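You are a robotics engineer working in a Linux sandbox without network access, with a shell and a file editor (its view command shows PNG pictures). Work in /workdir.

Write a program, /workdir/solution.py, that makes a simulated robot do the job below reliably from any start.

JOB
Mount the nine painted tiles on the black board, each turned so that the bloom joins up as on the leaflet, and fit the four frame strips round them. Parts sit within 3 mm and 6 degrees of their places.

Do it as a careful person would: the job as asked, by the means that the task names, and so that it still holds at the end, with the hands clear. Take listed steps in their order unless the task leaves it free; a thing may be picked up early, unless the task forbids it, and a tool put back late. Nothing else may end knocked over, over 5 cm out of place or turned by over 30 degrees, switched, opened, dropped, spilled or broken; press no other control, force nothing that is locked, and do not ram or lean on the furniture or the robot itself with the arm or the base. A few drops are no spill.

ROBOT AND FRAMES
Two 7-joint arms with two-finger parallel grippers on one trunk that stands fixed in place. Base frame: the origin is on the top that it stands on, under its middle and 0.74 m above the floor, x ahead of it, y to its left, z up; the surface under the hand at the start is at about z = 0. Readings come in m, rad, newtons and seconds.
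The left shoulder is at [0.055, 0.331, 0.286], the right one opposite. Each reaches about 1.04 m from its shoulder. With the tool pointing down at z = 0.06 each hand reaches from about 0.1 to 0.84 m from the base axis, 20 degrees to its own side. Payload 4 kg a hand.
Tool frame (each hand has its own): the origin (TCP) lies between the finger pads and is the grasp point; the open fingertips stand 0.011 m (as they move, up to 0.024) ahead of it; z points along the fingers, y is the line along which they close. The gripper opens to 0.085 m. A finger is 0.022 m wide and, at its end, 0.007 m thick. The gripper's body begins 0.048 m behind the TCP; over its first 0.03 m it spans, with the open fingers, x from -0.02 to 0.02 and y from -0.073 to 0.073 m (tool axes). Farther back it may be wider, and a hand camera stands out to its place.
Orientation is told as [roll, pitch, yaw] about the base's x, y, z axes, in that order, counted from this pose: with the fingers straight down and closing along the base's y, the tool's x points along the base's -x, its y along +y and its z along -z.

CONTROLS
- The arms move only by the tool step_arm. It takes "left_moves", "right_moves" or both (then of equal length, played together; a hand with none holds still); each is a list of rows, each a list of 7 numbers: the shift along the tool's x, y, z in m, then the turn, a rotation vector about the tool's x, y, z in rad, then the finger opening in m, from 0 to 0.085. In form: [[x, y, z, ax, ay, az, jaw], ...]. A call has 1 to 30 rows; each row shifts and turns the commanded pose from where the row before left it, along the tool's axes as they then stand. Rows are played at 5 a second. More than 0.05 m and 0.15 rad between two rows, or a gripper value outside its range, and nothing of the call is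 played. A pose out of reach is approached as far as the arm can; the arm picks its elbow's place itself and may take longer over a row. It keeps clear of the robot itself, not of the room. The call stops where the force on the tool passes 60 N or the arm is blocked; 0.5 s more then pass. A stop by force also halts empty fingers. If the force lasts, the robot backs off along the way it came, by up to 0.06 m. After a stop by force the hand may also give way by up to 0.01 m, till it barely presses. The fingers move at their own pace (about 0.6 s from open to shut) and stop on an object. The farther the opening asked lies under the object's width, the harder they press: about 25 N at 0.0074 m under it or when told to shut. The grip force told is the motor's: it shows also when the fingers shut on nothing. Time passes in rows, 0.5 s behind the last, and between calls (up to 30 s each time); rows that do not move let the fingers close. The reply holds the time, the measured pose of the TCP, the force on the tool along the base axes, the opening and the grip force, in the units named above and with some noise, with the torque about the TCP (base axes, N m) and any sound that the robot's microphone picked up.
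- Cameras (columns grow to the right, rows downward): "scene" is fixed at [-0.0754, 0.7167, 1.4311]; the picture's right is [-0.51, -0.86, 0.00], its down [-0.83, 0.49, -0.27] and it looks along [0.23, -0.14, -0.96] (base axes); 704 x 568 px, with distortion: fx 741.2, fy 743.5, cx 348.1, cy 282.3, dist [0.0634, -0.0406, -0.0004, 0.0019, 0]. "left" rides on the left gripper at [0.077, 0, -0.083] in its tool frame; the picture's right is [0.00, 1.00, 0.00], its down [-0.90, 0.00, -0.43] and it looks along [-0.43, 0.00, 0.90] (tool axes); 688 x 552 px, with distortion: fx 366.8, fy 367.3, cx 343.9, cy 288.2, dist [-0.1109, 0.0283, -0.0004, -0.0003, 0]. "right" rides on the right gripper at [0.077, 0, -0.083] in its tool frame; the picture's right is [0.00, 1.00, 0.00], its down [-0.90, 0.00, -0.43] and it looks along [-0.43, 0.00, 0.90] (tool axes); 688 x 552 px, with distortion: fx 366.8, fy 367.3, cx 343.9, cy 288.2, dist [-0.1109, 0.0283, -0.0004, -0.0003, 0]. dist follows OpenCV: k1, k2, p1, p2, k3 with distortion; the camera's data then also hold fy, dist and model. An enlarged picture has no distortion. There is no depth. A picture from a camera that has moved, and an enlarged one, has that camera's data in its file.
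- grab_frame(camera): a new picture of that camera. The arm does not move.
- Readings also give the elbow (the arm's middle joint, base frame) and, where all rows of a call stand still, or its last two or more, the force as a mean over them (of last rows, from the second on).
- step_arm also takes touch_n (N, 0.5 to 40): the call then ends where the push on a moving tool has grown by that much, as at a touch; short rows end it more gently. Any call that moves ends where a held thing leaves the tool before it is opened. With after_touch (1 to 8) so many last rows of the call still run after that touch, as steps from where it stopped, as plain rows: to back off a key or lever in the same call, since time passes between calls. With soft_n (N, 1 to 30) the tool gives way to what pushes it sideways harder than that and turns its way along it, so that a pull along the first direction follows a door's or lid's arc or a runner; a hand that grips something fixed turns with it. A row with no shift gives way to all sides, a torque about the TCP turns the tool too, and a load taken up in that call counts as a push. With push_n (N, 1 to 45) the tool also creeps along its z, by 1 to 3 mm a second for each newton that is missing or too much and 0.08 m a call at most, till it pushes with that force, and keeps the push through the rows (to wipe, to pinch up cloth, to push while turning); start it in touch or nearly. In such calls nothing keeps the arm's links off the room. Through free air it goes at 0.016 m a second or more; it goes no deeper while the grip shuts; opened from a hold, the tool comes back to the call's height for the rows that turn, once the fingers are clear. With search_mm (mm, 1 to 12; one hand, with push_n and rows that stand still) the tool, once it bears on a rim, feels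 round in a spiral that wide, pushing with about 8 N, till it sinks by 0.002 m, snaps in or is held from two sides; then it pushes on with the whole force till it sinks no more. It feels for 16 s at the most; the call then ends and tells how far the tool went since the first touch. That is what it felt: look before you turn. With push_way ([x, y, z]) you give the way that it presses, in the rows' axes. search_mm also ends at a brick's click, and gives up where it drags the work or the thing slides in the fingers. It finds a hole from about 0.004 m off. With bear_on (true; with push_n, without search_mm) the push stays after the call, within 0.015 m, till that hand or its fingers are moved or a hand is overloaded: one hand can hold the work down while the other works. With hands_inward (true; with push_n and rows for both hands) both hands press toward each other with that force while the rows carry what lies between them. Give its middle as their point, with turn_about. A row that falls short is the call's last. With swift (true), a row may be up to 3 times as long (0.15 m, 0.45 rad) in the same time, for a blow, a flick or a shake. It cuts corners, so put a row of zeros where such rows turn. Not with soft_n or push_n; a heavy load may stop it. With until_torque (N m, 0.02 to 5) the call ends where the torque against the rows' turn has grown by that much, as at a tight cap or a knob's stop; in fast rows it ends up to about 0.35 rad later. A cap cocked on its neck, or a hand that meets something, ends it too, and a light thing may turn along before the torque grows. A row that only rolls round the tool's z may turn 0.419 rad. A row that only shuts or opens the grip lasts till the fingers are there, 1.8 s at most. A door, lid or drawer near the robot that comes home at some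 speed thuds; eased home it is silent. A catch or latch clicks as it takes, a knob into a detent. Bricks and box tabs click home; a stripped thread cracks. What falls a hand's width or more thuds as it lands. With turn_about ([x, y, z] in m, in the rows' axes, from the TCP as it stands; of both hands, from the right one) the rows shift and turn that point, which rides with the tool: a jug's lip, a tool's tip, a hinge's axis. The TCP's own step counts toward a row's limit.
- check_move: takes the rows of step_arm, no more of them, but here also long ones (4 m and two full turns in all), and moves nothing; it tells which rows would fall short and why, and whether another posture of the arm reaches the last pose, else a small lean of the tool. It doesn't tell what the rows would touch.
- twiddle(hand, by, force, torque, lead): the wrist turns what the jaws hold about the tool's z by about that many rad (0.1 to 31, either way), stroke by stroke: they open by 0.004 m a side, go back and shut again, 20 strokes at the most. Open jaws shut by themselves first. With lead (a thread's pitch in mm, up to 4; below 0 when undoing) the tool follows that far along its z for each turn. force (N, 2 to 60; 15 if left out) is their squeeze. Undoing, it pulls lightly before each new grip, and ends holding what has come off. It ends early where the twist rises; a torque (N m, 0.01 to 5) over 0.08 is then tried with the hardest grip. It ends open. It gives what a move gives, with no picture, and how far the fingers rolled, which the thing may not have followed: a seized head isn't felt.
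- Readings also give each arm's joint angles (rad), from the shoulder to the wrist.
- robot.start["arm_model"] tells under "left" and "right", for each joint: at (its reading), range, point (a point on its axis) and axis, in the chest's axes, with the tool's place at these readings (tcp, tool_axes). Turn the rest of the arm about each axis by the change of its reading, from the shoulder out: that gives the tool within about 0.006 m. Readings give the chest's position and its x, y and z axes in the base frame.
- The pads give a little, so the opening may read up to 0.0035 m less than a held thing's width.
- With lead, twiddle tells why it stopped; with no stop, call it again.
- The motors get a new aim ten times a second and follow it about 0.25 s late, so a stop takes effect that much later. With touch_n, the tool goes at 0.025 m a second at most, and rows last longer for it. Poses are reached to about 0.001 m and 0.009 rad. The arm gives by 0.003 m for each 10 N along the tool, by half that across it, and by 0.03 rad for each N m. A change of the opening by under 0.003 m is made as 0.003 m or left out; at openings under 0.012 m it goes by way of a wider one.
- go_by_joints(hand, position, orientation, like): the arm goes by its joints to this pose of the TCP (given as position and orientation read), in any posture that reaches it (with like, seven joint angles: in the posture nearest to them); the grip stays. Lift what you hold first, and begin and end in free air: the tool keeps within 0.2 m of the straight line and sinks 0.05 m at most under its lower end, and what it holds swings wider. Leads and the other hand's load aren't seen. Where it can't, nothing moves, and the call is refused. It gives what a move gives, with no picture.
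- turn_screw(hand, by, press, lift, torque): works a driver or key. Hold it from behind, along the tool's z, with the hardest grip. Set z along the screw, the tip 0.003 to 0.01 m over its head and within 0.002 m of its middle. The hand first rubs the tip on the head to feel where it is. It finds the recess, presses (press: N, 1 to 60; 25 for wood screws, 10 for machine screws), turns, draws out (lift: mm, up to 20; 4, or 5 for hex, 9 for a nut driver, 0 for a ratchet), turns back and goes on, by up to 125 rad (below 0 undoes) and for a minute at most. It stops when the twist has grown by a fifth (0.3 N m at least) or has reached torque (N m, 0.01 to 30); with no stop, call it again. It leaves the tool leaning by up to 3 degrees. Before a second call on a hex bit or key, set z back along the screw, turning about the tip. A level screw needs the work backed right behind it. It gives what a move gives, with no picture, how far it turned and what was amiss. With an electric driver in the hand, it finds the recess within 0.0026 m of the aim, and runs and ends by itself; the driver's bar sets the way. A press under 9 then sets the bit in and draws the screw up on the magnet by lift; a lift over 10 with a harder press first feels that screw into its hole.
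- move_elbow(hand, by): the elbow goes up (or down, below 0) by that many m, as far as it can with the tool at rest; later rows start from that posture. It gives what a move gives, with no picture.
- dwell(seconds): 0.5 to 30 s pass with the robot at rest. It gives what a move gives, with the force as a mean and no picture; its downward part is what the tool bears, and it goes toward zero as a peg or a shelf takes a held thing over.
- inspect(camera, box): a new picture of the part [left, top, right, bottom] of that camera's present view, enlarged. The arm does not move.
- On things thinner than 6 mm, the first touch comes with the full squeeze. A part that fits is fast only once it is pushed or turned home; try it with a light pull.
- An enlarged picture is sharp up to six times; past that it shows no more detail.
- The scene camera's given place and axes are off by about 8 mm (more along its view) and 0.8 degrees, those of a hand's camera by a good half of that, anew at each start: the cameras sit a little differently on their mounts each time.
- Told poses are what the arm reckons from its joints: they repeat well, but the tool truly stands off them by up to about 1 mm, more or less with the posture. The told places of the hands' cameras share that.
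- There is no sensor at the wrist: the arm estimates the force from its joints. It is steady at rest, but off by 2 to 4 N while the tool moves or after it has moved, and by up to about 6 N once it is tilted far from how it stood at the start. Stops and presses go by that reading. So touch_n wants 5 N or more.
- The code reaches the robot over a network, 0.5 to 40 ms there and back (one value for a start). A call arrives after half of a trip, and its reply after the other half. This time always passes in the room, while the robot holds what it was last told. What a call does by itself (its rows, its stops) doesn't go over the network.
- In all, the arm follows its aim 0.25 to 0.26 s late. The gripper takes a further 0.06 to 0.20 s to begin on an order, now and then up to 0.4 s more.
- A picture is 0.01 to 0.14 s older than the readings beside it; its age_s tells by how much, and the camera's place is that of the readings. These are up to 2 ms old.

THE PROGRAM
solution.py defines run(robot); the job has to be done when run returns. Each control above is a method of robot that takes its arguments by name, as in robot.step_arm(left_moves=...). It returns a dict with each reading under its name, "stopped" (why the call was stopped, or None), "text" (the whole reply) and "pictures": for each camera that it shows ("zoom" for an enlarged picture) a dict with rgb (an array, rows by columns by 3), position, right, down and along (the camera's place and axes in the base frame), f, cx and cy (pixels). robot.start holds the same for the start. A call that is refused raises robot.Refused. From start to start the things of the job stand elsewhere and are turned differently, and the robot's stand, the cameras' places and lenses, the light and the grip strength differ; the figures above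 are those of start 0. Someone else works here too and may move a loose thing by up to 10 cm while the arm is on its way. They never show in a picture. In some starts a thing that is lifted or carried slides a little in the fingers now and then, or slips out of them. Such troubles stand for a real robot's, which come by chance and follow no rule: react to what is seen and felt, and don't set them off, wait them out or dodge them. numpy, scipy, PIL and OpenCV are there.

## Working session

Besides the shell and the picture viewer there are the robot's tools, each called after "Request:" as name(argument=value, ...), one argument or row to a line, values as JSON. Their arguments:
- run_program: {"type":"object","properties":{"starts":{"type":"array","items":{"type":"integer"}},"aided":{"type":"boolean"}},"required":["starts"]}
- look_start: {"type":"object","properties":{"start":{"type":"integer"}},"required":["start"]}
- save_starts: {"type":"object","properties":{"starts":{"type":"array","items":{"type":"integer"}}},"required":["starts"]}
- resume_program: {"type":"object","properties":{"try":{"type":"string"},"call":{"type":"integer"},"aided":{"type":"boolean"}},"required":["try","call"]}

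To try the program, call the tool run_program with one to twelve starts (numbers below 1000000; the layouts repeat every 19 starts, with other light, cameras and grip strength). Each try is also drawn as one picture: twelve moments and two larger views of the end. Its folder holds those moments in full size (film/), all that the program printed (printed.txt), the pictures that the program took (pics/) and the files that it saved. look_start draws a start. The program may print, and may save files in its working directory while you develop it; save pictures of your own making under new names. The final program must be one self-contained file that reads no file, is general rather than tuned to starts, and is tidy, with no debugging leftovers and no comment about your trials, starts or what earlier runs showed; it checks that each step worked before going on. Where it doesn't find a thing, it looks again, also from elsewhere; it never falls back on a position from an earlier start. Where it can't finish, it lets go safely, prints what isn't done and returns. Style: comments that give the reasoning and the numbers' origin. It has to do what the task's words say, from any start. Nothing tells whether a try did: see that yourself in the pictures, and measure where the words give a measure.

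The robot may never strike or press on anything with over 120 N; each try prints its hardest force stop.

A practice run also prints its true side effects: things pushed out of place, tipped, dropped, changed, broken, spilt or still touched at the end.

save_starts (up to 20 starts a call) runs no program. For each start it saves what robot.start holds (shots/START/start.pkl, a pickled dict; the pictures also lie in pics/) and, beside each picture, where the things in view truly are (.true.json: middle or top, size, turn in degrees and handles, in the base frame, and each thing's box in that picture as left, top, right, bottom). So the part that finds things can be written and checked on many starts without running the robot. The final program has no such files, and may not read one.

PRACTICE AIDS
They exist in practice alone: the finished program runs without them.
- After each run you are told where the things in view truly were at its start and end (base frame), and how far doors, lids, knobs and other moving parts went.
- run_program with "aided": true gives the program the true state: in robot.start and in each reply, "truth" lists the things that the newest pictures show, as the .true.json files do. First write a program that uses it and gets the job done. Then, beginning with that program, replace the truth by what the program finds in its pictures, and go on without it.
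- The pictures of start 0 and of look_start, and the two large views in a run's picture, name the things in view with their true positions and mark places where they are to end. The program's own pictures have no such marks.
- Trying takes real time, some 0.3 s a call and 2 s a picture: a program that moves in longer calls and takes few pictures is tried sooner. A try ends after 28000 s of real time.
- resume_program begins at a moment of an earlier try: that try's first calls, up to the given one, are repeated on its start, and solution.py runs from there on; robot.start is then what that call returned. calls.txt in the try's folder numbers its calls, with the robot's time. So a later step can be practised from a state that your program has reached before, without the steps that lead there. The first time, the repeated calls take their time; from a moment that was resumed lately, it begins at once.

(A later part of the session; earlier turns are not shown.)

```bash
cd /workdir; cat src/f_job.py
```

```text
# ---------------------------------------------------------------- the job

def attempt(action, *arguments):
    """Whether an action ran to its end; if not, prints why. A fit that breaks down is a trouble like any other."""
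    try:
        action(*arguments)
    except (Trouble, ValueError, cv2.error) as trouble:
        print("Trouble:", trouble)
        return False
    return True


class Job:
    def __init__(self, robot):
        self.robot = robot
        self.arms = [Arm(robot, "right"), Arm(robot, "left")]
        self.world = World(self.arms)
        self.busy = None  # the arm that is out over the table
        self.move = None  # the move that is under way, or that was broken off
        self.over = False
        self.turns = itertools.cycle((0, 0.35, -0.25, 0.15))  # each sweep looks from other bearings than the last

    def go(self, arm, tool):
        """Takes an empty hand to a pose if there is a way; above the leaflet's top while that is not found."""
        obstacles, level = self.world.obstacles(), HIGH if self.world.panel is None else LOW
        if not arm.reaches(tool) or obstacles.room(tool, OPEN) < 0.01:
            return False
        path = find_way(arm, obstacles, arm.at, tool, OPEN, level)
        if not path or not arm.can_follow(path):
            return False
        arm.jaw = OPEN
        return attempt(arm.follow, path, 0.04)

    def park(self, arm):
        """Takes a hand aside; by the joints if its wrist has flipped or it finds no other way."""
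        if not arm.flipped and self.go(arm, arm.outpost(0.95, 0.44)):
            return True
        if not self.go(arm, arm.outpost(arm.side * arm.bearing(arm.at), 0.44, yaw=arm.at[3])):
            arm.rise(max(HIGH - arm.at[2], 0))
        return any(map(arm.unwind, (0.95, 1.3, 0.6, 0.2))) or self.go(arm, arm.outpost(0.95, 0.44))

    def turn_to(self, arm):
        """Only one arm at a time is out over the table."""
        if self.busy not in (None, arm) and not self.park(self.busy):
            raise Trouble(f"the {self.busy.name} arm found no way aside")
        self.busy = arm

    def sweep(self):
        """Pictures of the whole table from high up."""
        views, turn = [], next(self.turns)
        for arm, bearings in zip(self.arms, ((0.7, -0.1, -0.8), (1.5, 0.7, -0.1, -0.9))):
            self.turn_to(arm)
            for bearing in bearings:
                for radius, pitch in ((0.37, 0.35), (0.5, 0)):
                    if self.go(arm, arm.outpost(bearing + turn, radius, pitch)):
                        views.append(arm.look())
        return views

    def survey(self):
        """Finds the leaflet, the board and the clock face; returns the pictures."""
        world, views = self.world, []
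        for arm in self.arms:
            self.park(arm)
        for _ in range(4):
            views += self.sweep()
            panels = [(view, panel) for view in views if (panel := find_panel(view)) is not None]
            if panels:
                world.panel = min(panels, key=lambda entry: apart(entry[0].pose, entry[1])[0])[1]
                if world.find_board(views):
                    world.find_disc(views)
                    return views
        raise Trouble("the leaflet or the board was not found")

    def calibrate(self, arm, sweep):
        """Finds the camera's true place on the hand from pictures of the board taken all round.

        The sweep's pictures are taken from other places, which tells a turn of the camera from one of the board.
        """
        world = self.world
        face = apply(world.board, lattice(SLAB.min(0), SLAB.max(0), 0.04))
        views = [view for view in sweep if view.arm is arm and view.shows(face) > 0.5]
        self.turn_to(arm)
        middle = apply(world.board, (0, 0, BOARD_TOP))
        bearing = np.arctan2(*(middle[:2] - arm.base)[::-1])
        for turn in np.linspace(0.4, 2 * np.pi - 0.4, 6):
            if any(self.go(arm, arm.viewpoint(middle, 0.3, bearing + arm.side * turn, pitch))
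                   for pitch in (0.3, 0, 0.55, -0.25)):
                views.append(arm.look())
        if len(views) < 3:
            return
        board = world.board

        def locate(view, x):
            return inverse(view.told @ rigid(*x[:6])) @ board @ rigid(*x[6:])

        spread = [0.005] * 3 + [0.01] * 3 + [0.01, 0.01, 0.001, 0.03, 0, 0]
        x, seen, fits = fit_outlines(views, BOARD_OUTLINES, locate, spread, (0.012, *WIDE))
        if fits.sum() > 0.6 * seen.sum():
            arm.correction, arm.calibrated = rigid(*x[:6]), True
            world.set_board(board @ rigid(*x[6:]))

    def read_leaflet(self):
        """Cuts the nine paintings out of an enlarged picture of the view FROM ABOVE."""
        world = self.world
        for turn, pitch, arm in itertools.product((0, 0.5, -0.5, 0.9, -0.9), (-0.35, -0.1), self.arms[::-1]):
            tool = arm.viewpoint(world.panel[:3, 3], 0.3, numbers(world.panel)[3] + QUARTER + turn, pitch)
            if not (arm.calibrated and arm.reaches(tool)):
                continue
            self.turn_to(arm)
            panel = find_panel(view := arm.look()) if self.go(arm, tool) else None
            if panel is None:
                continue
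            zoom = arm.look_closely(view, apply(panel, 1.2 * PANEL_CORNERS))
            spread = (0.005,) * 3 + (0.05,) * 3
            panel, seen, fits = fit_pose([zoom], [("no blue", [PANEL_CORNERS])], panel, spread, NARROW)
            if fits[0] > 0.8 * seen[0]:
                world.panel = panel
                world.learn(Bloom(zoom, panel))
                return
        raise Trouble("the leaflet could not be read")

    def ready_arms(self):
        return sorted((arm for arm in self.arms if arm.calibrated), key=lambda arm: arm is not self.busy)

    def look_at(self, point, distance, pitches=(0.2, 0.5, -0.1, 0.75)):
        """Pictures of a point from one side after another, each taken when it is asked for."""
        for arm in self.ready_arms():
            for yaw in arm.at[3] + np.array([0, 1.5, -1.5, 3.0]):
                tools = [arm.viewpoint(point, distance, yaw, pitch) for pitch in pitches]
                if any(map(arm.reaches, tools)):
                    self.turn_to(arm)
                    if any(self.go(arm, tool) for tool in tools):
                        yield arm.look()

    def hunt(self, part):
        """Looks for a part round where it was last known: from above, then aslant for a tile on its edge.

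        One picture leaves its height in doubt, so it is then measured from all sides at once.
        """
        world, near = self.world, np.r_[part.pose[:2, 3], 0.01]
        for view in itertools.chain(self.look_at(near, 0.3), self.look_at(near, 0.3, (-0.4, -0.2))):
            world.find_parts([view], [part], fallen=True)
            if part.pose is not None:
                views = [view, *itertools.islice(self.look_at(part.pose[:3, 3], 0.28, (0, 0.2, 0.5, 0.75)), 4)]
                part.sure = world.track(views, part, fallen=True)
                if part.sure:
                    if part.lies_low:  # then it lies flat, which is surer than the fit's height and tilt
                        part.pose = rigid(*part.pose[:2, 3], part.size[2] / 2, numbers(part.pose)[3])
                    world.check_seat(part)
                    return
        part.pose = part.place = None

    def search(self, parts):
        """Looks for some parts on the whole table."""
        for part in parts:
            part.searches += 1
        self.world.find_parts(self.sweep(), parts, fallen=True)
        for part in parts:
            if part.pose is not None:
                self.hunt(part)

    def check_board(self, mounted=()):
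        """Makes sure of the board's pose, and of the seats of some parts."""
        world = self.world
        for view in self.look_at(apply(world.board, (0, 0, BOARD_TOP)), 0.32):
            if not (world.measure_board(view) or world.find_board([view]) and world.measure_board(view)):
                continue
            mounted = [part for part in mounted if not (world.track([view], part) and world.check_seat(part))]
            if not mounted:
                return
        for part in mounted:
            self.hunt(part)

    def pick(self, move):
        """Takes a part up; False if the look before the grasp calls for another plan."""
        world, arm, part = self.world, move.arm, move.part
        arm.jaw = move.opening
        arm.follow(move.approach, 0.04)
        view, expected = arm.look(), part.pose
        if not (part.sure or world.track([view], part)):
            self.hunt(part)
            return False
        for other in world.others(part):
            if other.place is None and not other.sure and apart(other.pose, part.pose)[0] < 0.12:
                world.track([view], other)
        tool, (distance, angle) = part.pose @ move.grasp, apart(part.pose, expected)
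        if distance > 0.008 or angle > 0.1 or world.obstacles(part).room(tool, move.opening) < 0.002:
            return False
        part.sure = False
        arm.settle(part.above(tool, 0.022))
        if arm.lower_to(tool):
            raise Trouble(f"a finger touched something beside {part.name}")
        move.grasp = centred(inverse(part.pose) @ arm.tool)
        arm.set_jaw(part.width - 0.012)  # far enough under the width for the full squeeze
        if not arm.holds(part.width):
            arm.set_jaw(move.opening)
            raise Trouble(f"the jaws did not close on {part.name}")
        move.origin, shift = rigid(*(move.lift[1] - move.lift[0])[:3, 3]) @ part.pose, arm.aim[:3] - expected[:3, 3]
        arm.follow([np.r_[pose[:3, 3] + shift, arm.aim[3:]] for pose in move.lift], 0.01)
        return True

    def in_hand(self, move):
        """Takes a picture and measures how the part sits in the fingers now; returns the picture."""
        part, view = move.part, move.arm.look()
        if not move.arm.holds(part.width):
            raise Trouble(f"{part.name} has left the fingers")
        if not part.toppled:  # which shows neither holes nor ends from here
            move.grasp = part.grasp_in(view, move.grasp)
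        part.held_by(view.tool, move.grasp)
        return view

    def carry(self, move):
        """Takes the held part to its goal's hover pose, and looks at it there."""
        arm, obstacles = move.arm, self.world.obstacles(move.part)
        path = carry_way(arm, obstacles, move.part, move.grasp, arm.at, move.goal @ move.hover)
        if not path:
            raise Trouble(f"there is no clear way for {move.part.name}")
        arm.follow(path)
        return self.in_hand(move)

    def has_entered(self, move, early):
        """Whether the held part is far enough down its peg or both its dowels to be let go."""
        part = move.part
        self.in_hand(move)
        return apply(part.pose, part.sockets)[:, 2].max() < BOARD_TOP + max(early + 0.002, 0.55 * part.guide)

    def seat(self, move):
        """Lowers a part onto its peg or dowels, as far as the fingers may go."""
        world, arm, part = self.world, move.arm, move.part
        for _ in range(3):
            if not world.measure_board(self.carry(move)):
                raise Trouble("the board is not where it was")
            move.goal = world.board @ part.places[move.place]
            seated = move.goal @ move.grasp
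            early = early_release(world.obstacles(part), part, seated)
            if early > 0.75 * part.guide:
                raise Trouble(f"the fingers have no room to mount {part.name}")
            arm.follow([arm.six(raised(seated, CARRY - BOARD_TOP), arm.at)], 0.012)
            arm.settle(raised(seated, part.guide + 0.003))
            release = raised(seated, early)
            touched = arm.lower_to(release)
            if self.has_entered(move, early):
                return
            if touched:
                arm.feel()
                arm.rise(max(release[2, 3] - arm.at[2], 0))
                if self.has_entered(move, early):
                    return
            arm.rise(part.guide)
        raise Trouble(f"{part.name} would not go down into its place")

    def set_down(self, move):
        """Lowers a part onto a free spot, till it surely touches."""
        self.carry(move)
        tool = move.goal @ move.grasp
        move.arm.settle(raised(tool, 0.025))
        move.arm.lower_to(raised(tool, -0.003))

    def tip_over(self, move):
        """Lets a strip that stands on its edge lean on the lower finger, and draws that finger from under it."""
        arm = move.arm
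        arm.set_jaw(move.part.width + 0.003)
        arm.follow([arm.six(nudged(arm.tool, move.goal), arm.at)], 0.004)

    def let_go(self, arm):
        arm.set_jaw(min(arm.opening + RELEASE, OPEN))
        arm.rise(LOOK)

    def review(self, move):
        """Looks at where a part that was let go has come to lie."""
        world, part = self.world, move.part
        move.arm.set_jaw(OPEN)
        view, part.pose = move.arm.look(), move.goal
        if move.place is not None:
            world.measure_board(view)
        if not part.toppled and world.track([view], part) and (move.place is None or world.check_seat(part)):
            return
        if part.is_tile and (tile := part.laid(move.goal)).toppled == 1:
            # On its edge it shows too little from above; the jaws will tell whether it is there.
            part.pose, part.toppled, part.sure = tile.pose, 1, True
        else:
            self.hunt(part)

    def carry_out(self, move):
        self.move = move
        if self.pick(move):
            self.in_hand(move)
            if move.place is None:
                self.set_down(move)
            else:
                self.seat(move)
            if on_edge(move.goal):
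                self.tip_over(move)
            self.let_go(move.arm)
            self.review(move)
        self.move = None

    def empty_hand(self):
        """After a move was broken off: puts back what the hand still holds, and withdraws it."""
        move, arm, part = self.move, self.move.arm, self.move.part
        placed = False
        if move.origin is not None and arm.holds(part.width):
            move.goal, move.hover = move.origin, rigid(z=CARRY)
            lowest = apply(arm.tool @ inverse(move.grasp), part.body)[:, 2].min()
            placed = attempt(arm.rise, max(0, CARRY - lowest)) and attempt(self.set_down, move)
        if arm.grips and not placed and arm.at[2] > TILE[2] + 0.004:
            arm.lower_to(raised(arm.tool, TILE[2] / 2 - arm.at[2]))
        if move.origin is not None:
            part.held_by(arm.tool, move.grasp)
            move.origin = None
        if arm.grips:
            self.let_go(arm)
        self.withdraw(arm, part)

    def withdraw(self, arm, part):
        """Lifts an empty hand clear: straight up, or the way it came down if something overhangs it."""
        obstacles, heights = self.world.obstacles(part), np.linspace(0, max(0, LOW - arm.at[2]), 10)[1:]
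        ways = [[lift(arm.tool, z) for z in heights] for lift in (raised, part.above)]
        way = max(ways, key=lambda tools: min(0.003, *(obstacles.room(tool, arm.opening) for tool in tools)))
        arm.follow([arm.six(way[-1], arm.at)], 0.012)

    def recover(self):
        """Empties the hand, and looks at what has become of the part and the board."""
        move = self.move
        self.empty_hand()
        move.part.mishaps, self.move = (*move.part.mishaps, move), None
        if move.part.pose is not None:
            self.hunt(move.part)
        self.check_board()

    def next_move(self):
        """Tiles go before strips, as on the leaflet; a detour over the table is the last choice."""
        for arm in self.arms:
            if arm.flipped:
                self.turn_to(arm)
                self.park(arm)
        loose = self.world.loose()
        known = [part for part in loose if part.pose is not None]
        due = [part for part in known if part.is_tile == loose[0].is_tile]
        due.sort(key=lambda part: len(part.mishaps) + part.put_off + 3 * part.lies_low)  # what lies on top goes first
        in_the_way = [part for part in known if part not in due and any(map(part.crowds, due))]
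        for part, onto_board in [(part, True) for part in due] + [(part, False) for part in due + in_the_way]:
            if move := plan(self.world, part, self.ready_arms(), onto_board, self.turn_to):
                return move
            part.put_off += 1
        return None

    def prepare(self):
        world = self.world
        views = self.survey()
        for arm in self.arms[::-1]:
            self.calibrate(arm, views)
        self.read_leaflet()
        world.find_disc(views)
        world.find_parts(views, world.parts, fallen=False)
        world.map_table()

    def step(self):
        """Does the next thing, or notes that there is nothing more to do."""
        world, loose = self.world, self.world.loose()
        if self.move:
            self.recover()
        elif lost := [part for part in loose if part.pose is None and not part.searches]:
            self.search(lost)  # before a hand can run into them
        elif not loose:
            self.check_board(world.parts)
            self.over = not world.loose()
        elif move := self.next_move():
            self.carry_out(move)
        elif min(part.searches for part in loose) < 3:
            self.search(loose)
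        else:
            self.over = True

    def finish(self):
        if self.move:
            self.empty_hand()
        for arm in self.arms:
            self.park(arm)


def run(robot):
    job = Job(robot)
    if any(attempt(job.prepare) for _ in range(2)):
        for _ in range(80):  # the 13 parts take 14 steps if all goes well, and each mishap two or more
            if not job.over:
                attempt(job.step)
    attempt(job.finish)
    if not job.world.parts:
        print("Not done: nothing is mounted, as the kit was not found.")
    for part in job.world.loose():
        print("Not done:", part.name, "is not mounted.")
```

```bash
cd /workdir; cat src/c_arm.py; cat build.sh; cat src/z_dev.py; cat ev.py
```

```text
# ---------------------------------------------------------------- the arms

HIGH = 0.33  # at this height a hand passes over the leaflet, the tallest thing on the table
LOW = 0.12  # and at this one over all else


class Trouble(Exception):
    """A step did not work out; the hand has to let go and look again."""


def raised(pose, by):
    return rigid(z=by) @ pose


def subdivided(path, shift, turn):
    """The poses (six numbers) that follow a path's first one in steps of at most shift and turn."""
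    steps = []
    for a, b in zip(path, path[1:]):
        count = int(np.ceil(max(np.linalg.norm((b - a)[:3]) / shift, abs(b - a)[3:].sum() / turn, 1e-6)))
        steps += [a + (b - a) * (k + 1) / count for k in range(count)]
    return steps


def tool_pose(six):
    return rigid(*six) @ DOWN


class Arm:
    """One arm with its hand and camera. Its paths are lists of six numbers, with the yaw unwound."""

    UPPER, FORE, HAND, SHOULDER = 0.42, 0.314, 0.309, 0.286  # link lengths and height in arm_model

    def __init__(self, robot, name):
        self.robot, self.name, self.side = robot, name, 1 if name == "left" else -1
        self.base = np.array(robot.start["arm_model"][name]["point"][0][:2])
        self.jaw, self.correction, self.calibrated = OPEN, np.eye(4), False
        self.lens, self.offset = robot.start["pictures"][name], np.zeros(3)
        self.read(robot.start)
        self.align(View(self.lens, self), 1)
        self.aim = self.at  # the pose that the arm has been told to hold; rows start from there

    def read(self, reply):
        self.joints, self.opening = reply[self.name + "_joint angles"], reply[self.name + "_opening"]
        self.at = np.r_[reply[self.name + "_position"] + self.offset, reply[self.name + "_orientation"][::-1]]
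        # The wrist's two rolls add up to zero when the camera is on the side away from the arm's base.
        twist = self.joints[4] + self.joints[6]
        self.at[3] = nearest_turn(self.at[3], self.bearing(self.at) + np.pi - self.side * twist)

    @property
    def tool(self):
        return tool_pose(self.at)

    @property
    def flipped(self):
        """Whether the shoulder or the wrist is bent the other way, which leaves the joints little range."""
        return min(self.joints[1], self.joints[5]) < 0

    def align(self, view, share):
        """The TCP's readings stand off the camera's by a steady 1 mm or so; the camera's count."""
        change = share * (view.tool[:3, 3] - self.at[:3])
        self.offset, self.at = self.offset + change, self.at + np.r_[change, 0, 0, 0]

    def ask(self, control, **arguments):
        try:
            return control(**arguments)
        except self.robot.Refused as refusal:
            self.aim = self.at
            raise Trouble(f"the {self.name} arm refused: {refusal}") from refusal

    def look(self):
        view = View(self.ask(self.robot.grab_frame, camera=self.name)["pictures"][self.name], self)
        self.align(view, 0.2)
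        return view

    def look_closely(self, view, points):
        """An enlarged picture of some points that the last picture shows."""
        pixels = view.project(points) - view.centre + (self.lens["cx"], self.lens["cy"])
        box = [int(value) for value in (*pixels.min(0), *pixels.max(0))]
        return View(self.ask(self.robot.inspect, camera=self.name, box=box)["pictures"]["zoom"], self)

    def wrist(self, tool):
        return apply(tool, (0, 0, -self.HAND)) - (*self.base, self.SHOULDER)

    def bearing(self, six):
        x, y, _ = self.wrist(tool_pose(six))
        return np.arctan2(y, x)

    def six(self, tool, near=None):
        """A pose's numbers, with the yaw next to another pose's or else within the last joint's range."""
        six = numbers(tool @ DOWN)
        six[3] = nearest_turn(six[3], self.bearing(six) + np.pi if near is None else near[3])
        return six

    def ease(self, tool):
        """How well a pose suits the arm with its elbow up: about the angle that is left to the nearest limit.

        The limits lie a little inside the joints' ranges. They also rule out the two postures where the
        arm would flip over: an upright upper arm, and a tool that leans outward as far as the forearm.
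        """
        wrist = self.wrist(tool)
        span, out = np.linalg.norm(wrist), np.hypot(*wrist[:2])
        lift = np.arccos(np.clip((self.UPPER ** 2 + span ** 2 - self.FORE ** 2) / (2 * self.UPPER * span), -1, 1))
        rise = np.arctan2(wrist[2], out) + lift
        # Directions in the arm's upright plane, as outward + i upward.
        forearm = (complex(out, wrist[2]) - self.UPPER * np.exp(1j * rise)) / self.FORE
        bend = forearm * complex(tool[:2, 2] @ wrist[:2] / out, -tool[2, 2])
        return min(4 * (span - 0.255), 10 * (0.715 - span), QUARTER - 0.1 - rise,
                   bend.real - np.cos(1.95), bend.imag - 0.1)

    def reaches(self, tool):
        return self.ease(tool) > 0

    def outpost(self, bearing, radius, pitch=0.0, yaw=None):
        """A high pose at a bearing toward the arm's own side; without a yaw, the camera looks nearly outward."""
        bearing *= self.side
        x, y = self.base + radius * np.array([np.cos(bearing), np.sin(bearing)])
        return tool_pose((x, y, HIGH, bearing + self.side * 0.35 if yaw is None else yaw, pitch, 0))

    def viewpoint(self, point, distance, yaw, pitch):
        """The pose that shows a point in the middle of the picture's part above the fingers."""
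        turned = tool_pose((0, 0, 0, yaw, pitch, 0))
        return rigid(*(point - apply(turned @ MOUNT, (0, -0.15 * distance, distance)))) @ turned

    def ways(self, start, end, level):
        """Paths between two poses that keep above a level: straight, or swinging round the base."""
        first, last = start.copy(), end.copy()
        first[2], last[2] = max(start[2], level), max(end[2], level)
        yield [start, first, last, end]
        spokes = [complex(*(pose[:2] - self.base)) for pose in (first, last)]
        for radius in (None, 0.40, 0.33, 0.50):
            count = int(abs(np.angle(spokes[1]) - np.angle(spokes[0])) / 0.4) + 2
            swing = np.linspace(first, last, count)
            arc = (radius or np.linspace(*np.abs(spokes), count)) * np.exp(1j * np.linspace(*np.angle(spokes), count))
            swing[:, :2] = self.base + np.c_[arc.real, arc.imag]
            yield [start, first, *swing, last, end]

    def rows(self, path, shift, turn):
        tools = [tool_pose(six) for six in [self.aim] + subdivided([self.aim, *path], shift, turn)]
        steps = [inverse(a) @ b for a, b in zip(tools, tools[1:])]
        return [[*step[:3, 3].tolist(), *Rotation.from_matrix(step[:3, :3]).as_rotvec().tolist(), float(self.jaw)]
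                for step in steps]

    def can_follow(self, path):
        """Asks the robot about a path, or about as much of it as check_move takes (30 rows, 4 m, two turns)."""
        rows = np.array([row for row in self.rows(path, 1.0, 1.5) if np.abs(row[:6]).max() > 1e-5][:30]).reshape(-1, 7)
        used = np.cumsum(np.linalg.norm(rows[:, :6].reshape(-1, 2, 3), axis=2), axis=0)
        rows = rows[(used < (3.9, 12.0)).all(1)].tolist()
        return not rows or "fall short" not in self.ask(self.robot.check_move, **{self.name + "_moves": rows})["text"]

    def play(self, path, shift=0.03, rest=1, **options):
        """Plays a path and some rows at rest; tells why they were stopped, if they were."""
        rows = self.rows(path, shift, 0.13) + [[0] * 6 + [float(self.jaw)]] * rest
        for first in range(0, len(rows), 30):
            reply = self.ask(self.robot.step_arm, **{self.name + "_moves": rows[first:first + 30]}, **options)
            self.read(reply)
            if reply["stopped"]:
                self.aim = self.at
                return reply["stopped"]
        self.aim = path[-1] if path else self.aim
        return None

    def follow(self, path, shift=0.03):
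        """Moves through free air and comes to rest, so that a picture taken next is sharp."""
        stopped = self.play(path, shift)
        for _ in range(3):
            if not stopped and apart(self.tool, tool_pose(self.aim))[0] > 0.002:
                stopped = self.play([])  # a swinging elbow holds the tool back for a while
        distance, angle = apart(self.tool, tool_pose(path[-1]))
        if stopped or distance > 0.008 or angle > 0.05:
            self.aim = self.at
            raise Trouble(f"the {self.name} arm did not arrive: {stopped or 'it fell short'}")
        # The joints stick by about 0.4 mm and 4 mrad at random. A larger error means that the aim is
        # not known, as after a stop; making up for a smaller one in full would only rock the tool.
        error = self.at - self.aim
        self.aim = self.aim + error * np.where(abs(error) > [0.0015] * 3 + [0.006] * 3, 1, [0.5] * 3 + [0] * 3)

    def unwind(self, bearing):
        """Goes to an outpost by the joints, into the plain posture; False if the robot finds no way."""
        six = self.six(self.outpost(bearing, 0.44))
        try:
            self.read(self.robot.go_by_joints(hand=self.name, position=six[:3].tolist(),
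                                              orientation=[0, 0, float(nearest_turn(six[3], 0))],
                                              like=[-bearing, 0.25, 0, 1.5, 0, 1.3, np.pi - 0.35]))
        except self.robot.Refused:
            return False
        self.aim = self.at
        return True

    def settle(self, tool):
        """Comes down onto a pose in short steps, each of which makes up for the last one's error."""
        for z in (0.009, 0.006, 0.003, 0):
            self.follow([self.six(raised(tool, z), self.at)], 0.012)

    def lower_to(self, tool):
        """Creeps down to a pose, and tells if it stopped at a touch; 8 N is twice the force reading's drift."""
        return self.play([self.six(tool, self.at)], 0.005, rest=0, touch_n=8)

    def feel(self):
        """Feels round in a spiral for the hole or peg that the held part has missed, and presses it home."""
        self.play([], rest=2, push_n=8, search_mm=3, push_way=(-self.tool[2, :3]).tolist())
        self.aim = self.at

    def rise(self, by):
        self.follow([self.at + (0, 0, by, 0, 0, 0)], 0.012)

    @property
    def grips(self):
        """Whether something keeps the jaws from closing as far as they were told."""
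        return self.opening > self.jaw + 0.004

    def holds(self, width):
        """Whether that is a part of this width; the pads give by up to 3.5 mm."""
        return self.grips and abs(self.opening - width) <= 0.0035

    def set_jaw(self, opening):
        self.jaw = opening
        self.play([], rest=2)
#!/bin/bash
cd /workdir
{ for f in a_head b_vision c_arm d_world e_plan f_job; do cat src/$f.py; [ $f != f_job ] && printf '\n\n'; done; [ "$1" != final ] && cat src/z_dev.py && echo "OPT.update($1)"; } > solution.py
python3 -m py_compile solution.py && python3 -m pyflakes solution.py 2>/dev/null; wc -l solution.py


# ---- dev logging
import pickle, time, traceback
LOG, EV, T0 = open("dev.txt", "w"), [], time.time()
def log(*a):
    print(f"[{S['n']} p{S.get('p')} {time.time()-T0:.0f}s]", *a, file=LOG, flush=True)
S = dict(n=0, truth={}, job=None)
def f6(p):
    if p is None: return None
    v = numbers(p); return "(%.1f %.1f %.1f | %.1f %.1f %.1f)" % (*v[:3] * 1e3, *np.degrees(v[3:]))
COL = "green yellow orange teal white red blue purple pink".split()
def pn(part): 
    k = S['job'].world.parts.index(part); return COL[k] if k < 9 else f"strip{k-8}"
def tr(name, pose):
    c = [t for t in S.get('last') or [] if name.rstrip('1234') in t['name']]
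    if not c or pose is None: return ''
    t = min(c, key=lambda t: np.linalg.norm(np.array(t['centre']) - pose[:3, 3]))
    return "true(%d %d %d | %d t%d)" % (*np.round(np.array(t['centre']) * 1e3), t['yaw'], t['tilt'])
class Spy:
    def __init__(s, r): s.r = r; s.start = r.start; s.Refused = r.Refused
    def __getattr__(s, k):
        def call(**kw):
            t = time.time()
            try: out = getattr(s.r, k)(**kw)
            except s.r.Refused as e: log('REFUSED', k, e); raise
            finally: S['t_' + k] = S.get('t_' + k, 0) + time.time() - t
            S['n'] += 1; S['stopped'] = out.get('stopped')
            if out.get('pictures'): S['p'] = S.get('p', 0) + 1; S['last'] = out.get('truth')
            if k == 'check_move' and 'fall short' in out['text']: log('  check:', out['text'][:130].replace('\n', ' '))
            if out.get('stopped') and 'as much as' not in out['stopped']: log('  stopped:', out['stopped'][:75], [out.get(h + '_contact_force') for h in ('left', 'right') if h + '_moves' in kw])
            if k != 'check_move' and any(w in out['text'] for w in ('thud', 'sound', 'click')): log('  sound:', [l for l in out['text'].split('\n') if any(w in l for w in ('thud', 'sound', 'click'))])
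            return out
        return call
def wrap(owner, name, after):
    f = owner[name] if isinstance(owner, dict) else getattr(owner, name)
    def g(*a, **k):
        try: r = f(*a, **k)
        except Trouble as e:
            if not hasattr(e, 'told'): e.told = 1; log('TROUBLE in', name, e, *([(np.round(a[0].joints, 2), e6(a[0], tool_pose(a[1][-1])))] if name == 'follow' else []))
            raise
        after(r, *a, **k); return r
    owner.__setitem__(name, g) if isinstance(owner, dict) else setattr(owner, name, g)
def snap(tag, **k):
    w = S['job'].world
    EV.append(dict(tag=tag, n=S['n'], p=S['p'], board=w.board, disc=w.disc, panel=w.panel, poses=[(p.pose, p.place) for p in w.parts], toppled=[p.toppled for p in w.parts], truth=S.get('last'), **k))
def _look(view, arm):
    view.n = S['n']; snap('look', arm=arm.name, opening=arm.opening, correction=arm.correction, calibrated=arm.calibrated, at=arm.at, joints=arm.joints)
wrap(Arm, 'look', _look)
def e6(arm, tool):
    v = arm.at - arm.six(tool, arm.at); return "%.1f %.1f %.1f|%d %d %d" % (*v[:3] * 1e3, *np.round(v[3:] * 1e3))
wrap(Arm, 'lower_to', lambda r, arm, tool: log('  lower', S.pop('settle', ''), '>', e6(arm, tool), 'touch' if r else ''))
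wrap(Arm, 'settle', lambda r, arm, tool: S.__setitem__('settle', e6(arm, tool)))
wrap(Arm, 'feel', lambda r, arm: log('  FEEL', S.get('stopped')))
wrap(Job, 'survey', lambda r, j: log('survey', len(r), 'board', f6(j.world.board), 'panel', f6(j.world.panel), 'disc', f6(j.world.disc)))
wrap(Job, 'calibrate', lambda r, j, arm, _: log('calib', arm.name, arm.calibrated, f6(arm.correction), 'board', f6(j.world.board), tr('board', j.world.board), S.get('fit')))
wrap(Job, 'read_leaflet', lambda r, j: (log('leaflet', f6(j.world.panel), S.get('fit')), snap('bloom', paintings=j.world.bloom.paintings)))
wrap(globals(), 'fit_outlines', lambda r, *a, **k: S.__setitem__('fit', f"{r[2].tolist()}/{r[1].tolist()}"))
wrap(globals(), 'fit_painting', lambda r, *a, **k: S.__setitem__('fit', f"m{r[1]:.2f}"))
wrap(World, 'find_parts', lambda r, w, views, wanted, fallen: [log('sighted' if fallen else 'found', pn(p), p.toppled, f6(p.pose), tr(pn(p), p.pose)) for p in wanted])
wrap(World, 'track', lambda r, w, views, p, fallen=False: log('found3d' if fallen else '  track', pn(p), r, p.toppled, f6(p.pose), tr(pn(p), p.pose), S.get('fit')))
wrap(World, 'measure_board', lambda r, w, *a, **k: log('  board', r, f6(w.board), tr('board', w.board), S.get('fit')))
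wrap(World, 'check_seat', lambda r, w, p: log('  SEAT', pn(p), r, [f6(inverse(w.board @ q) @ p.pose) for q in p.places if apart(w.board @ q, p.pose)[0] < .03]))
wrap(Job, 'in_hand', lambda r, j, m: log('  inhand', f6(m.part.pose), tr(pn(m.part), m.part.pose), 'g', f6(m.grasp @ DOWN), S.get('fit')))
wrap(globals(), 'plan', lambda m, w, part, arms, onto, _: log('PLAN', pn(part), onto, m and f'{m.arm.name} {f6(m.grasp @ DOWN)} {m.opening:.3f} {m.place} {f6(m.goal)} lift {np.round((m.lift[1] - part.pose)[:2, 3], 3)}'))
wrap(Arm, 'unwind', lambda r, arm, b: log('UNWIND', arm.name, r, np.round(arm.joints, 2)))
wrap(World, 'find_disc', lambda r, w, v: log('disc', f6(w.disc), tr('clock', w.disc)))
wrap(Job, 'carry_out', lambda r, *a: None)
wrap(Arm, 'follow', lambda r, *a: None)
OPT = {}
RNG = np.random.default_rng(int(time.time()))
_carry, _loose = Job.carry, World.loose
World.loose = lambda w: [p for p in _loose(w) if not (OPT.get('skip') and p.is_tile and w.parts.index(p) >= OPT.get('tiles', 0))]
def _c(job, move):
    part, arm, w = move.part, move.arm, job.world
    kind = 'tile' if part.is_tile else 'strip'
    if OPT.get(kind, 0) > 0 and move.place is not None and not S.pop('dropped', False):
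        ob = w.obstacles(part)
        for _ in range(60):
            mode = RNG.choice(OPT.get('modes', ['free', 'part', 'board']))
            at = {'free': lambda: w.table[RNG.integers(len(w.table))], 'board': lambda: w.board[:2, 3] + RNG.uniform(-.14, .14, 2),
                  'part': lambda: RNG.choice([o for o in w.others(part)]).pose[:2, 3] + RNG.uniform(-.03, .03, 2)}[mode]()
            roll = RNG.choice(OPT.get('rolls', [0])) * (kind == 'strip')
            end = rigid(*at, CARRY + part.size[2] / 2 + .004, numbers(part.pose)[3] + RNG.uniform(-1, 1), 0, roll)
            if np.linalg.norm(at - part.pose[:2, 3]) > .35 or not arm.reaches(end @ move.grasp) or ob.room(end @ move.grasp, part.width, (part.size, inverse(move.grasp))) < .008: continue
            if w.disc is not None and np.linalg.norm(at - w.disc[:2, 3]) < .2: continue
            path = carry_way(arm, ob, part, move.grasp, arm.at, end)
            if path and arm.can_follow(path):
                arm.follow(path); jaw = arm.jaw; arm.set_jaw(part.width + .012); arm.set_jaw(jaw)
                OPT[kind] -= 1; S['dropped'] = RNG.random() < OPT.get('rest', .6); log('INDUCED DROP', pn(part), mode, f6(end))
                raise Trouble('induced drop')
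    return _carry(job, move)
Job.carry = _c
_next = Job.next_move
def _n(job):
    w = job.world
    tiles = [p for p in w.loose() if p.is_tile and p.pose is not None]
    if OPT.get('flip') and tiles and not any(p.toppled for p in tiles):
        part, n, track = tiles[-1], OPT['flip'].pop(0), World.track
        part.toppled = 2; part.sure = True
        for _ in range(4):
            if part.toppled <= 2 - n: break
            move = plan(w, part, job.ready_arms(), True, job.turn_to) or plan(w, part, job.ready_arms(), False, job.turn_to)
            log('FLIPPING', pn(part), part.toppled); before = part.toppled; job.carry_out(move)
            if before == 1 and part.toppled != 1: break
        if n == 1: job.hunt(part)
        log('FLIPPED', pn(part), part.toppled, f6(part.pose))
    return _next(job)
Job.next_move = _n
_prep = Job.prepare
def _p(job):
    _prep(job)
    for k in OPT.get('lose', []): job.world.parts[k].pose = None; log('LOST', k)
Job.prepare = _p
_seat = Job.seat
def _s(job, move):
    S['seats'] = S.get('seats', 0) + 1
    if S['seats'] in OPT.get('shove', []):
        w = job.world; r = RNG.uniform(.01, .08) * np.exp(1j * RNG.uniform(0, 6.3)); t = RNG.uniform(-.2, .2)
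        w.set_board(w.board @ rigid(r.real, r.imag, 0, t)); move.goal = w.board @ move.part.places[move.place]; log('SHOVE', f6(w.board))
    return _seat(job, move)
Job.seat = _s
_pick, _holds = Job.pick, Arm.holds
def _pk(job, move):
    S['miss'] = OPT.get('miss', 0) > 0 and move.place is None
    try: return _pick(job, move)
    finally: S['miss'] = False
def _h(arm, width):
    if S.get('miss'): OPT['miss'] -= 1; return False
    return _holds(arm, width)
Job.pick, Arm.holds = _pk, _h
_wd = Job.withdraw
def _w(job, arm, part):
    a = arm.at; _wd(job, arm, part); log('WITHDRAW', np.round((arm.at - a)[:3] * 1e3))
Job.withdraw = _w
_init, _run = Job.__init__, run
def _i(s, robot): _init(s, robot); S['job'] = s
Job.__init__ = _i
def run(robot):
    try: _run(Spy(robot))
    except Exception: log(traceback.format_exc()); print(traceback.format_exc()[-600:])
    log('END', {k: round(v) for k, v in S.items() if k.startswith('t_')})
    pickle.dump(EV, open('ev.pkl', 'wb'))
import pickle,glob,time,json,sys,os
for f in ('a_head','b_vision','c_arm','d_world','e_plan','f_job'): exec(compile(open(f'/workdir/src/{f}.py').read(),f,'exec'))
from mont import montage,save
def f6(p):
    if p is None: return None
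    v = numbers(p); return "(%.1f %.1f %.1f | %.1f %.1f %.1f)" % (*v[:3] * 1e3, *np.degrees(v[3:]))
def pic(run,n):
    f=[f for f in sorted(glob.glob(f'{run}/pics/*.png'),key=lambda f:int(os.path.basename(f).split('_')[0])) if '/000_' not in f][n-1]
    d=json.load(open(f[:-4]+'.json')); d['rgb']=cv2.imread(f)[...,::-1].copy(); return d
class FA: pass
class Run:
    def __init__(s,key):
        s.dir=glob.glob(f'/workdir/runs/{key}*')[0]; s.ev=pickle.load(open(s.dir+'/ev.pkl','rb'))
        s.looks={e.get('p',k+1):e for k,e in enumerate(s.ev) if e['tag']=='look'}
        s.paintings=next((e['paintings'] for e in s.ev if e['tag']=='bloom'),None)
    def arm(s,n,final=True):
        e=s.looks[n]; a=FA(); l=[x for x in s.looks.values() if x['arm']==e['arm']][-1] if final else e
        a.correction,a.calibrated,a.opening,a.name=l['correction'],l['calibrated'],e['opening'],e['arm']
        a.lens=json.load(open(glob.glob(f"{s.dir}/pics/000_{e['arm']}.json")[0])); return a
    def view(s,n,arm=None): return View(pic(s.dir,n),arm or s.arm(n))
def draw(view,solids,im=None,col=(255,0,255),k=1):
    if im is None: im=cv2.resize(view.rgb,None,fx=k,fy=k,interpolation=cv2.INTER_CUBIC)
    for so in solids:
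        p=(view.project(so)+.5)*k-.5; h=cv2.convexHull(np.float32(p)); cv2.polylines(im,[np.int32(h*16)],True,col,1,cv2.LINE_AA,4)
    return im
```

View /workdir/runs/042_start100014/film.png

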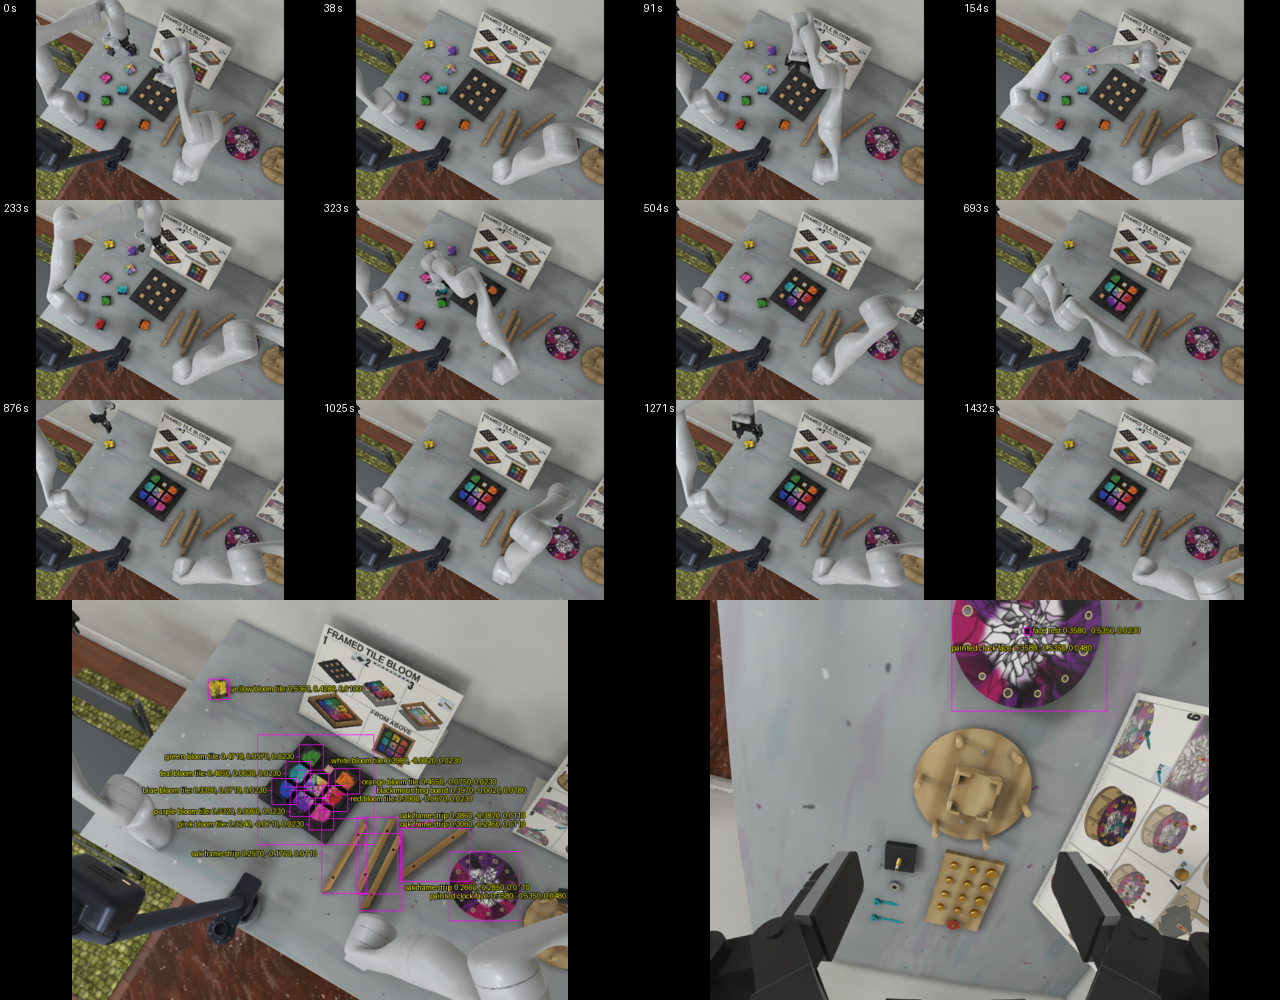

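```bash
cd /workdir; ./build.sh; cat src/e_plan.py
```

```text
1938 solution.py
# ---------------------------------------------------------------- planning a move

LOOK = 0.07  # the last look before a grasp is taken from this much higher
CARRY = 0.047  # a carried part's underside: clear of the dowels, and a short fall if it slips
RELEASE = 0.006  # the jaws open by this much to let go
ON_EDGE = np.radians(56)  # a toppled strip is past its balance from 51 degrees of roll; the hand meets the table at 63


@dataclass
class Move:
    part: Part
    arm: Arm
    grasp: np.ndarray  # the tool's pose in the part's frame
    opening: float
    place: int  # on the board, or None for a spot on the table
    goal: np.ndarray
    hover: np.ndarray  # from the goal to where the part is held for a last look
    approach: list = None
    lift: list = None  # poses of the part
    origin: np.ndarray = None  # once the jaws have closed: where the part could be put back


def grasps(part, depths, ends):
    """(cost, grasp) by rising cost. Best is a deep grasp at the middle with the tool upright.

    With `ends`, a strip may also be taken by an end, which is all that an overhang leaves free.
    """
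    found, offsets = [], (0.012,) if part.is_tile else (0.02, 0.04, 0.07) + (0.088, 0.1) * ends
    for turn, pitch, along, depth in itertools.product(
            range(4) if np.isclose(*part.size[:2]) else (0, 2), (0, 0.25, -0.25, 0.5, 0.7, 0.9),
            (0, *offsets, *np.negative(offsets)), depths):
        # Under a tilt, a pad's corner reaches deeper than its middle.
        tips = rigid(along, 0, part.size[2] / 2 - depth * (1 - 0.5 * abs(np.sin(pitch))), 0, pitch)
        grasp = rigid(yaw=turn * QUARTER) @ tips @ DOWN @ rigid(z=-fingertip(part.width))
        found.append((5 * abs(pitch) + 0.5 * (pitch < 0) + 6 * abs(along) / part.size[0] + 2 * (depth < 0.01), grasp))
    return sorted(found, key=lambda entry: entry[0])


# Grasps near a toppled tile's middle from which the hand can swing over by a quarter turn; it leans
# less while its camera is below. The first two come from the painting's side of a tile on its edge.
SWINGS = [rigid(yaw=(side + turn) * QUARTER, pitch=pitch) @ rigid(z=0.005) @ DOWN @ rigid(z=-fingertip(TILE[0]))
          for side in (0, 2, 1, 3) for turn, pitch in ((0, 0.9), (2, 0.9 - QUARTER))]


def righted(part, grasp):
    """How one move turns a toppled part: a strip onto its edge, a tile by the quarter that the hand swings over."""
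    x, y = np.round(grasp[:2, 2])
    return rigid(pitch=x * QUARTER, roll=-y * QUARTER) if part.is_tile else rigid(roll=-part.toppled * ON_EDGE)


def on_edge(goal):
    return np.isclose(goal[2, 2], np.cos(ON_EDGE))


def centred(grasp):
    """A grasp as it is once the closing pads have squared the part up and pushed it to their middle."""
    along_pads = np.round(grasp[:3, 1])
    tool = np.eye(4)
    tool[:3, :3] = Rotation.from_rotvec(np.cross(grasp[:3, 1], along_pads)).as_matrix() @ grasp[:3, :3]
    tool[:3, 3] = grasp[:3, 3] * (1 - abs(along_pads))
    return tool


def early_release(obstacles, part, tool):
    """How far above its seat a part has to be let go for the fingers to clear its neighbours."""
    heights = np.arange(0.001, part.guide, 0.001)
    return next((z for z in heights if obstacles.room(raised(tool, z), part.width + RELEASE) >= 0.001), part.guide)


def hovers(part):
    """Where to hold a part over its place. A strip leaves its dowels in view, best over the bare table."""
    up = CARRY - BOARD_TOP
    return [rigid(z=up)] if part.is_tile else [rigid(0, out, up + 0.01) for out in (0.045, 0.03, -0.03)]


def find_way(arm, obstacles, start, end, opening, level, held=None):
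    """A path from six numbers to a pose that stays in reach and clear of everything, or None.

    Where one of its ends is close to something or to a limit, the path may come as close.
    """
    ease = min(0, *(arm.ease(tool) - 0.02 for tool in (tool_pose(start), end)))
    margin = min(0.010, *(obstacles.room(tool, opening, held) - 0.001 for tool in (tool_pose(start), end)))
    near = apart(tool_pose(start), end)[0] < 0.03 and abs(arm.six(end, start)[3] - start[3]) < 0.3
    for z in sorted({level, level + 0.03, max(level, 0.2), max(level, HIGH)}):
        for path in arm.ways(start, arm.six(end, start if near else None), z):
            tools = [tool_pose(six) for six in subdivided(path, 0.02, 0.15)]
            in_reach = min(map(arm.ease, tools)) >= ease
            if in_reach and all(obstacles.room(tool, opening, held) >= margin for tool in tools):
                return path[1:]
    return None


def lift_off(obstacles, part, grasp):
    """A part's way up to carrying height: straight, or first sideways from under something."""
    held, up = (part.size, inverse(grasp)), max(CARRY + part.size[2] / 2 - part.pose[2, 3], 0.02)
    margin = min(0.003, obstacles.room(raised(part.pose, 0.006) @ grasp, part.width, held)) - 0.001
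    for shift in [0] + [r * 1j ** (k / 2) for r in (0.02, 0.04, 0.07, 0.1) for k in range(8)]:
        path = np.array([(0, 0, 0.006), (shift.real, shift.imag, 0.006), (shift.real, shift.imag, up)])
        tools = [rigid(*step) @ part.pose @ grasp for step in subdivided(path, 0.008, 1)]
        if all(obstacles.room(tool, part.width, held) >= margin for tool in tools):
            return [rigid(*step) @ part.pose for step in path]
    return None


def carry_way(arm, obstacles, part, grasp, start, end):
    """The path that carries a part to a pose no lower than carrying height, or None."""
    level = (end @ grasp)[2, 3] + CARRY + part.size[2] / 2 - end[2, 3]
    return find_way(arm, obstacles, start, end @ grasp, part.width, level, (part.size, inverse(grasp)))


def places_for(world, obstacles, part, arm, grasp):
    """(cost, place, goal, hover) for each place on the board that a grasp allows.

    When it is let go, the part has to be about halfway down its guide; it slides down the rest.
    """
    for k in world.free_places(part):
        goal = world.board @ part.places[k]
        if any(overlap(replace(part, pose=goal), other) for other in world.others(part) if other.place is None):
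            continue
        if arm.reaches(goal @ grasp) and (early := early_release(obstacles, part, goal @ grasp)) < 0.55 * part.guide:
            for hover in hovers(part):
                tool = goal @ hover @ grasp
                if arm.reaches(tool) and obstacles.room(tool, part.width, (part.size, inverse(grasp))) > 0.006:
                    yield 100 * early + 0.5 * np.linalg.norm(goal[:3, 3] - part.pose[:3, 3]), k, goal, hover
                    break


def nudged(tool, goal):
    """Where the tool goes for a strip on its edge to sink onto its foot: 2 cm the way it leans, and a little up."""
    return rigid(*0.025 * goal[:2, 2], 0.008) @ tool


def mounting_grasps(world, obstacles, part, arms):
    """The best few (arm, grasp) that would mount a part from anywhere; while its place is blocked, any will do."""
    every = [(arm, grasp) for _, grasp in grasps(part, (0.011, 0.005), ends=False) for arm in arms]
    fitting = (pair for pair in every if any(places_for(world, obstacles, part, *pair)))
    return list(itertools.islice(fitting, 8)) or every[:8]


def free_spots(world, obstacles, part, arms, least):
    """(cost, spot) for the free spots on the table, at least so far away, from which a part can be mounted."""
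    upright, here, found = replace(part, toppled=0), numbers(part.pose), []
    onward = mounting_grasps(world, obstacles, upright, arms)
    apron = TILE / 2 + (0.02, 0.02, 0.06) if part.is_tile else part.size / 2 + (0, 0.012, 0.06)

    def suits(spot, arm, grasp):
        tool = raised(spot, upright.size[2] / 2) @ grasp
        return (0.3 < np.hypot(*(arm.base - spot[:2, 3])) < 0.6
                and min(arm.ease(tool), arm.ease(part.above(tool, LOOK))) > 0.05
                and obstacles.room(tool, upright.width + 0.012) > 0.005)

    for (x, y), turn in itertools.product(world.table, np.linspace(-1.5, 1.5, 9)):
        distance, spot = np.hypot(x - here[0], y - here[1]), rigid(x, y, 0, here[3] + turn)
        if distance >= least and obstacles.gap(spot, [(-apron, apron)]) > 0.012:
            if any(suits(spot, arm, grasp) for arm, grasp in onward):
                found.append((3 * distance + 0.15 * abs(turn), spot))
    return sorted(found, key=lambda entry: entry[0])


def spots_for(spots, obstacles, part, arm, grasp, turn):
    """(cost, None, goal, hover) for each of some free spots that a grasp allows, with the part turned as given."""
    resting = raised(turn, -apply(turn, part.body)[:, 2].min())
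    for cost, spot in spots:
        goal = spot @ resting
        tool = raised(goal @ grasp, 0.01 * on_edge(goal))  # the hand's boxes are 1 cm too large under such a roll
        last = nudged(tool, goal) if on_edge(goal) else tool
        tools = [tool, last, raised(last, LOOK)]
        if part.is_tile and (tile := part.laid(goal)).toppled == 1:  # the next swing has to fit there as well
            tools += [raised(tile.pose @ swing, z) for swing in SWINGS[:4] for z in (-0.016, LOOK)]
        if all(map(arm.reaches, tools)) and all(obstacles.room(tool, part.width + RELEASE) > 0.003 for tool in tools):
            yield cost, None, goal, rigid(*CARRY * goal[2, :3])


def best_opening(obstacles, part, tool):
    """(room, opening) for the opening that keeps the descending fingers farthest from the part and all else."""
    descent = [part.above(tool, z) for z in (0, 0.02, 0.033, 0.045, LOOK)]
    return max((min(side, *(obstacles.room(pose, part.width + 2 * side) for pose in descent)), part.width + 2 * side)
               for side in (0.009, 0.006, 0.004))


def moves(obstacles, part, arms, grips, goals):
    """The moves whose two ends are in reach and clear, by rising cost; the first arm is preferred."""
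    waiting = []
    for cost, grasp in grips + [(np.inf, None)]:
        waiting.sort(key=lambda entry: entry[0])
        while waiting and waiting[0][0] <= cost:
            yield waiting.pop(0)[1]
        if grasp is None:
            return
        tool = part.pose @ grasp
        able = [arm for arm in arms if arm.reaches(tool) and arm.reaches(part.above(tool, LOOK))]
        if not able:
            continue
        room, opening = best_opening(obstacles, part, tool)
        for arm in able if room >= 0.0025 else []:
            for extra, place, goal, hover in goals(arm, grasp):
                # Near the ends of the last joint's range the elbow has to swing out.
                strain = sum(abs(six[3] - arm.bearing(six) - np.pi) > 2.8 for six in map(arm.six, (tool, goal @ grasp)))
                tried = sum(move.arm is arm and apart(move.grasp, grasp)[1] < 0.12 for move in part.mishaps)
                extra += 300 * max(0.006 - room, 0) + 0.4 * strain + (arm is not arms[0]) + tried ** 2
                waiting.append((cost + extra, Move(part, arm, grasp, opening, place, goal, hover)))


def plan(world, part, arms, onto_board, turn_to):
    """The cheapest move of a part that the robot can follow all the way, or None.

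    turn_to(arm) gets the other arm out of the way, which has to come before asking the robot.
    """
    obstacles, all_things = world.obstacles(part), world.obstacles()
    # A toppled part is righted once it has been seen lying flat: only then is it sure which side is up.
    righting = bool(part.toppled) and onto_board and part.lies_low
    if righting and part.is_tile:
        grips = [(0, swing) for swing in (SWINGS if part.toppled == 2 else SWINGS[:2])]
    else:
        grips = grasps(part, (0.005,) if righting else (0.011, 0.005), ends=not onto_board)
    mounting = onto_board and not part.toppled
    spots = [] if mounting else free_spots(world, obstacles, part, arms, 0 if righting else 0.04)

    def goals(arm, grasp):
        if mounting:
            return places_for(world, obstacles, part, arm, grasp)
        turn = righted(part, grasp) if righting else rigid()
        return itertools.islice(spots_for(spots, obstacles, part, arm, grasp, turn), 2)

    for move in itertools.islice(moves(obstacles, part, arms, grips, goals), 25):
        arm, grasp = move.arm, move.grasp
        above = part.above(part.pose @ grasp, LOOK)
        move.lift = lift_off(obstacles, part, grasp)
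        move.approach = move.lift and find_way(arm, all_things, arm.at, above, move.opening, LOW)
        if move.approach:
            path = [arm.six(pose @ grasp, move.approach[-1]) for pose in [part.pose] + move.lift]
            carry = carry_way(arm, obstacles, part, grasp, path[-1], move.goal @ move.hover)
            if carry:
                turn_to(arm)
                if arm.can_follow(move.approach + path + carry + [arm.six(move.goal @ grasp, carry[-1])]):
                    return move
    return None
```

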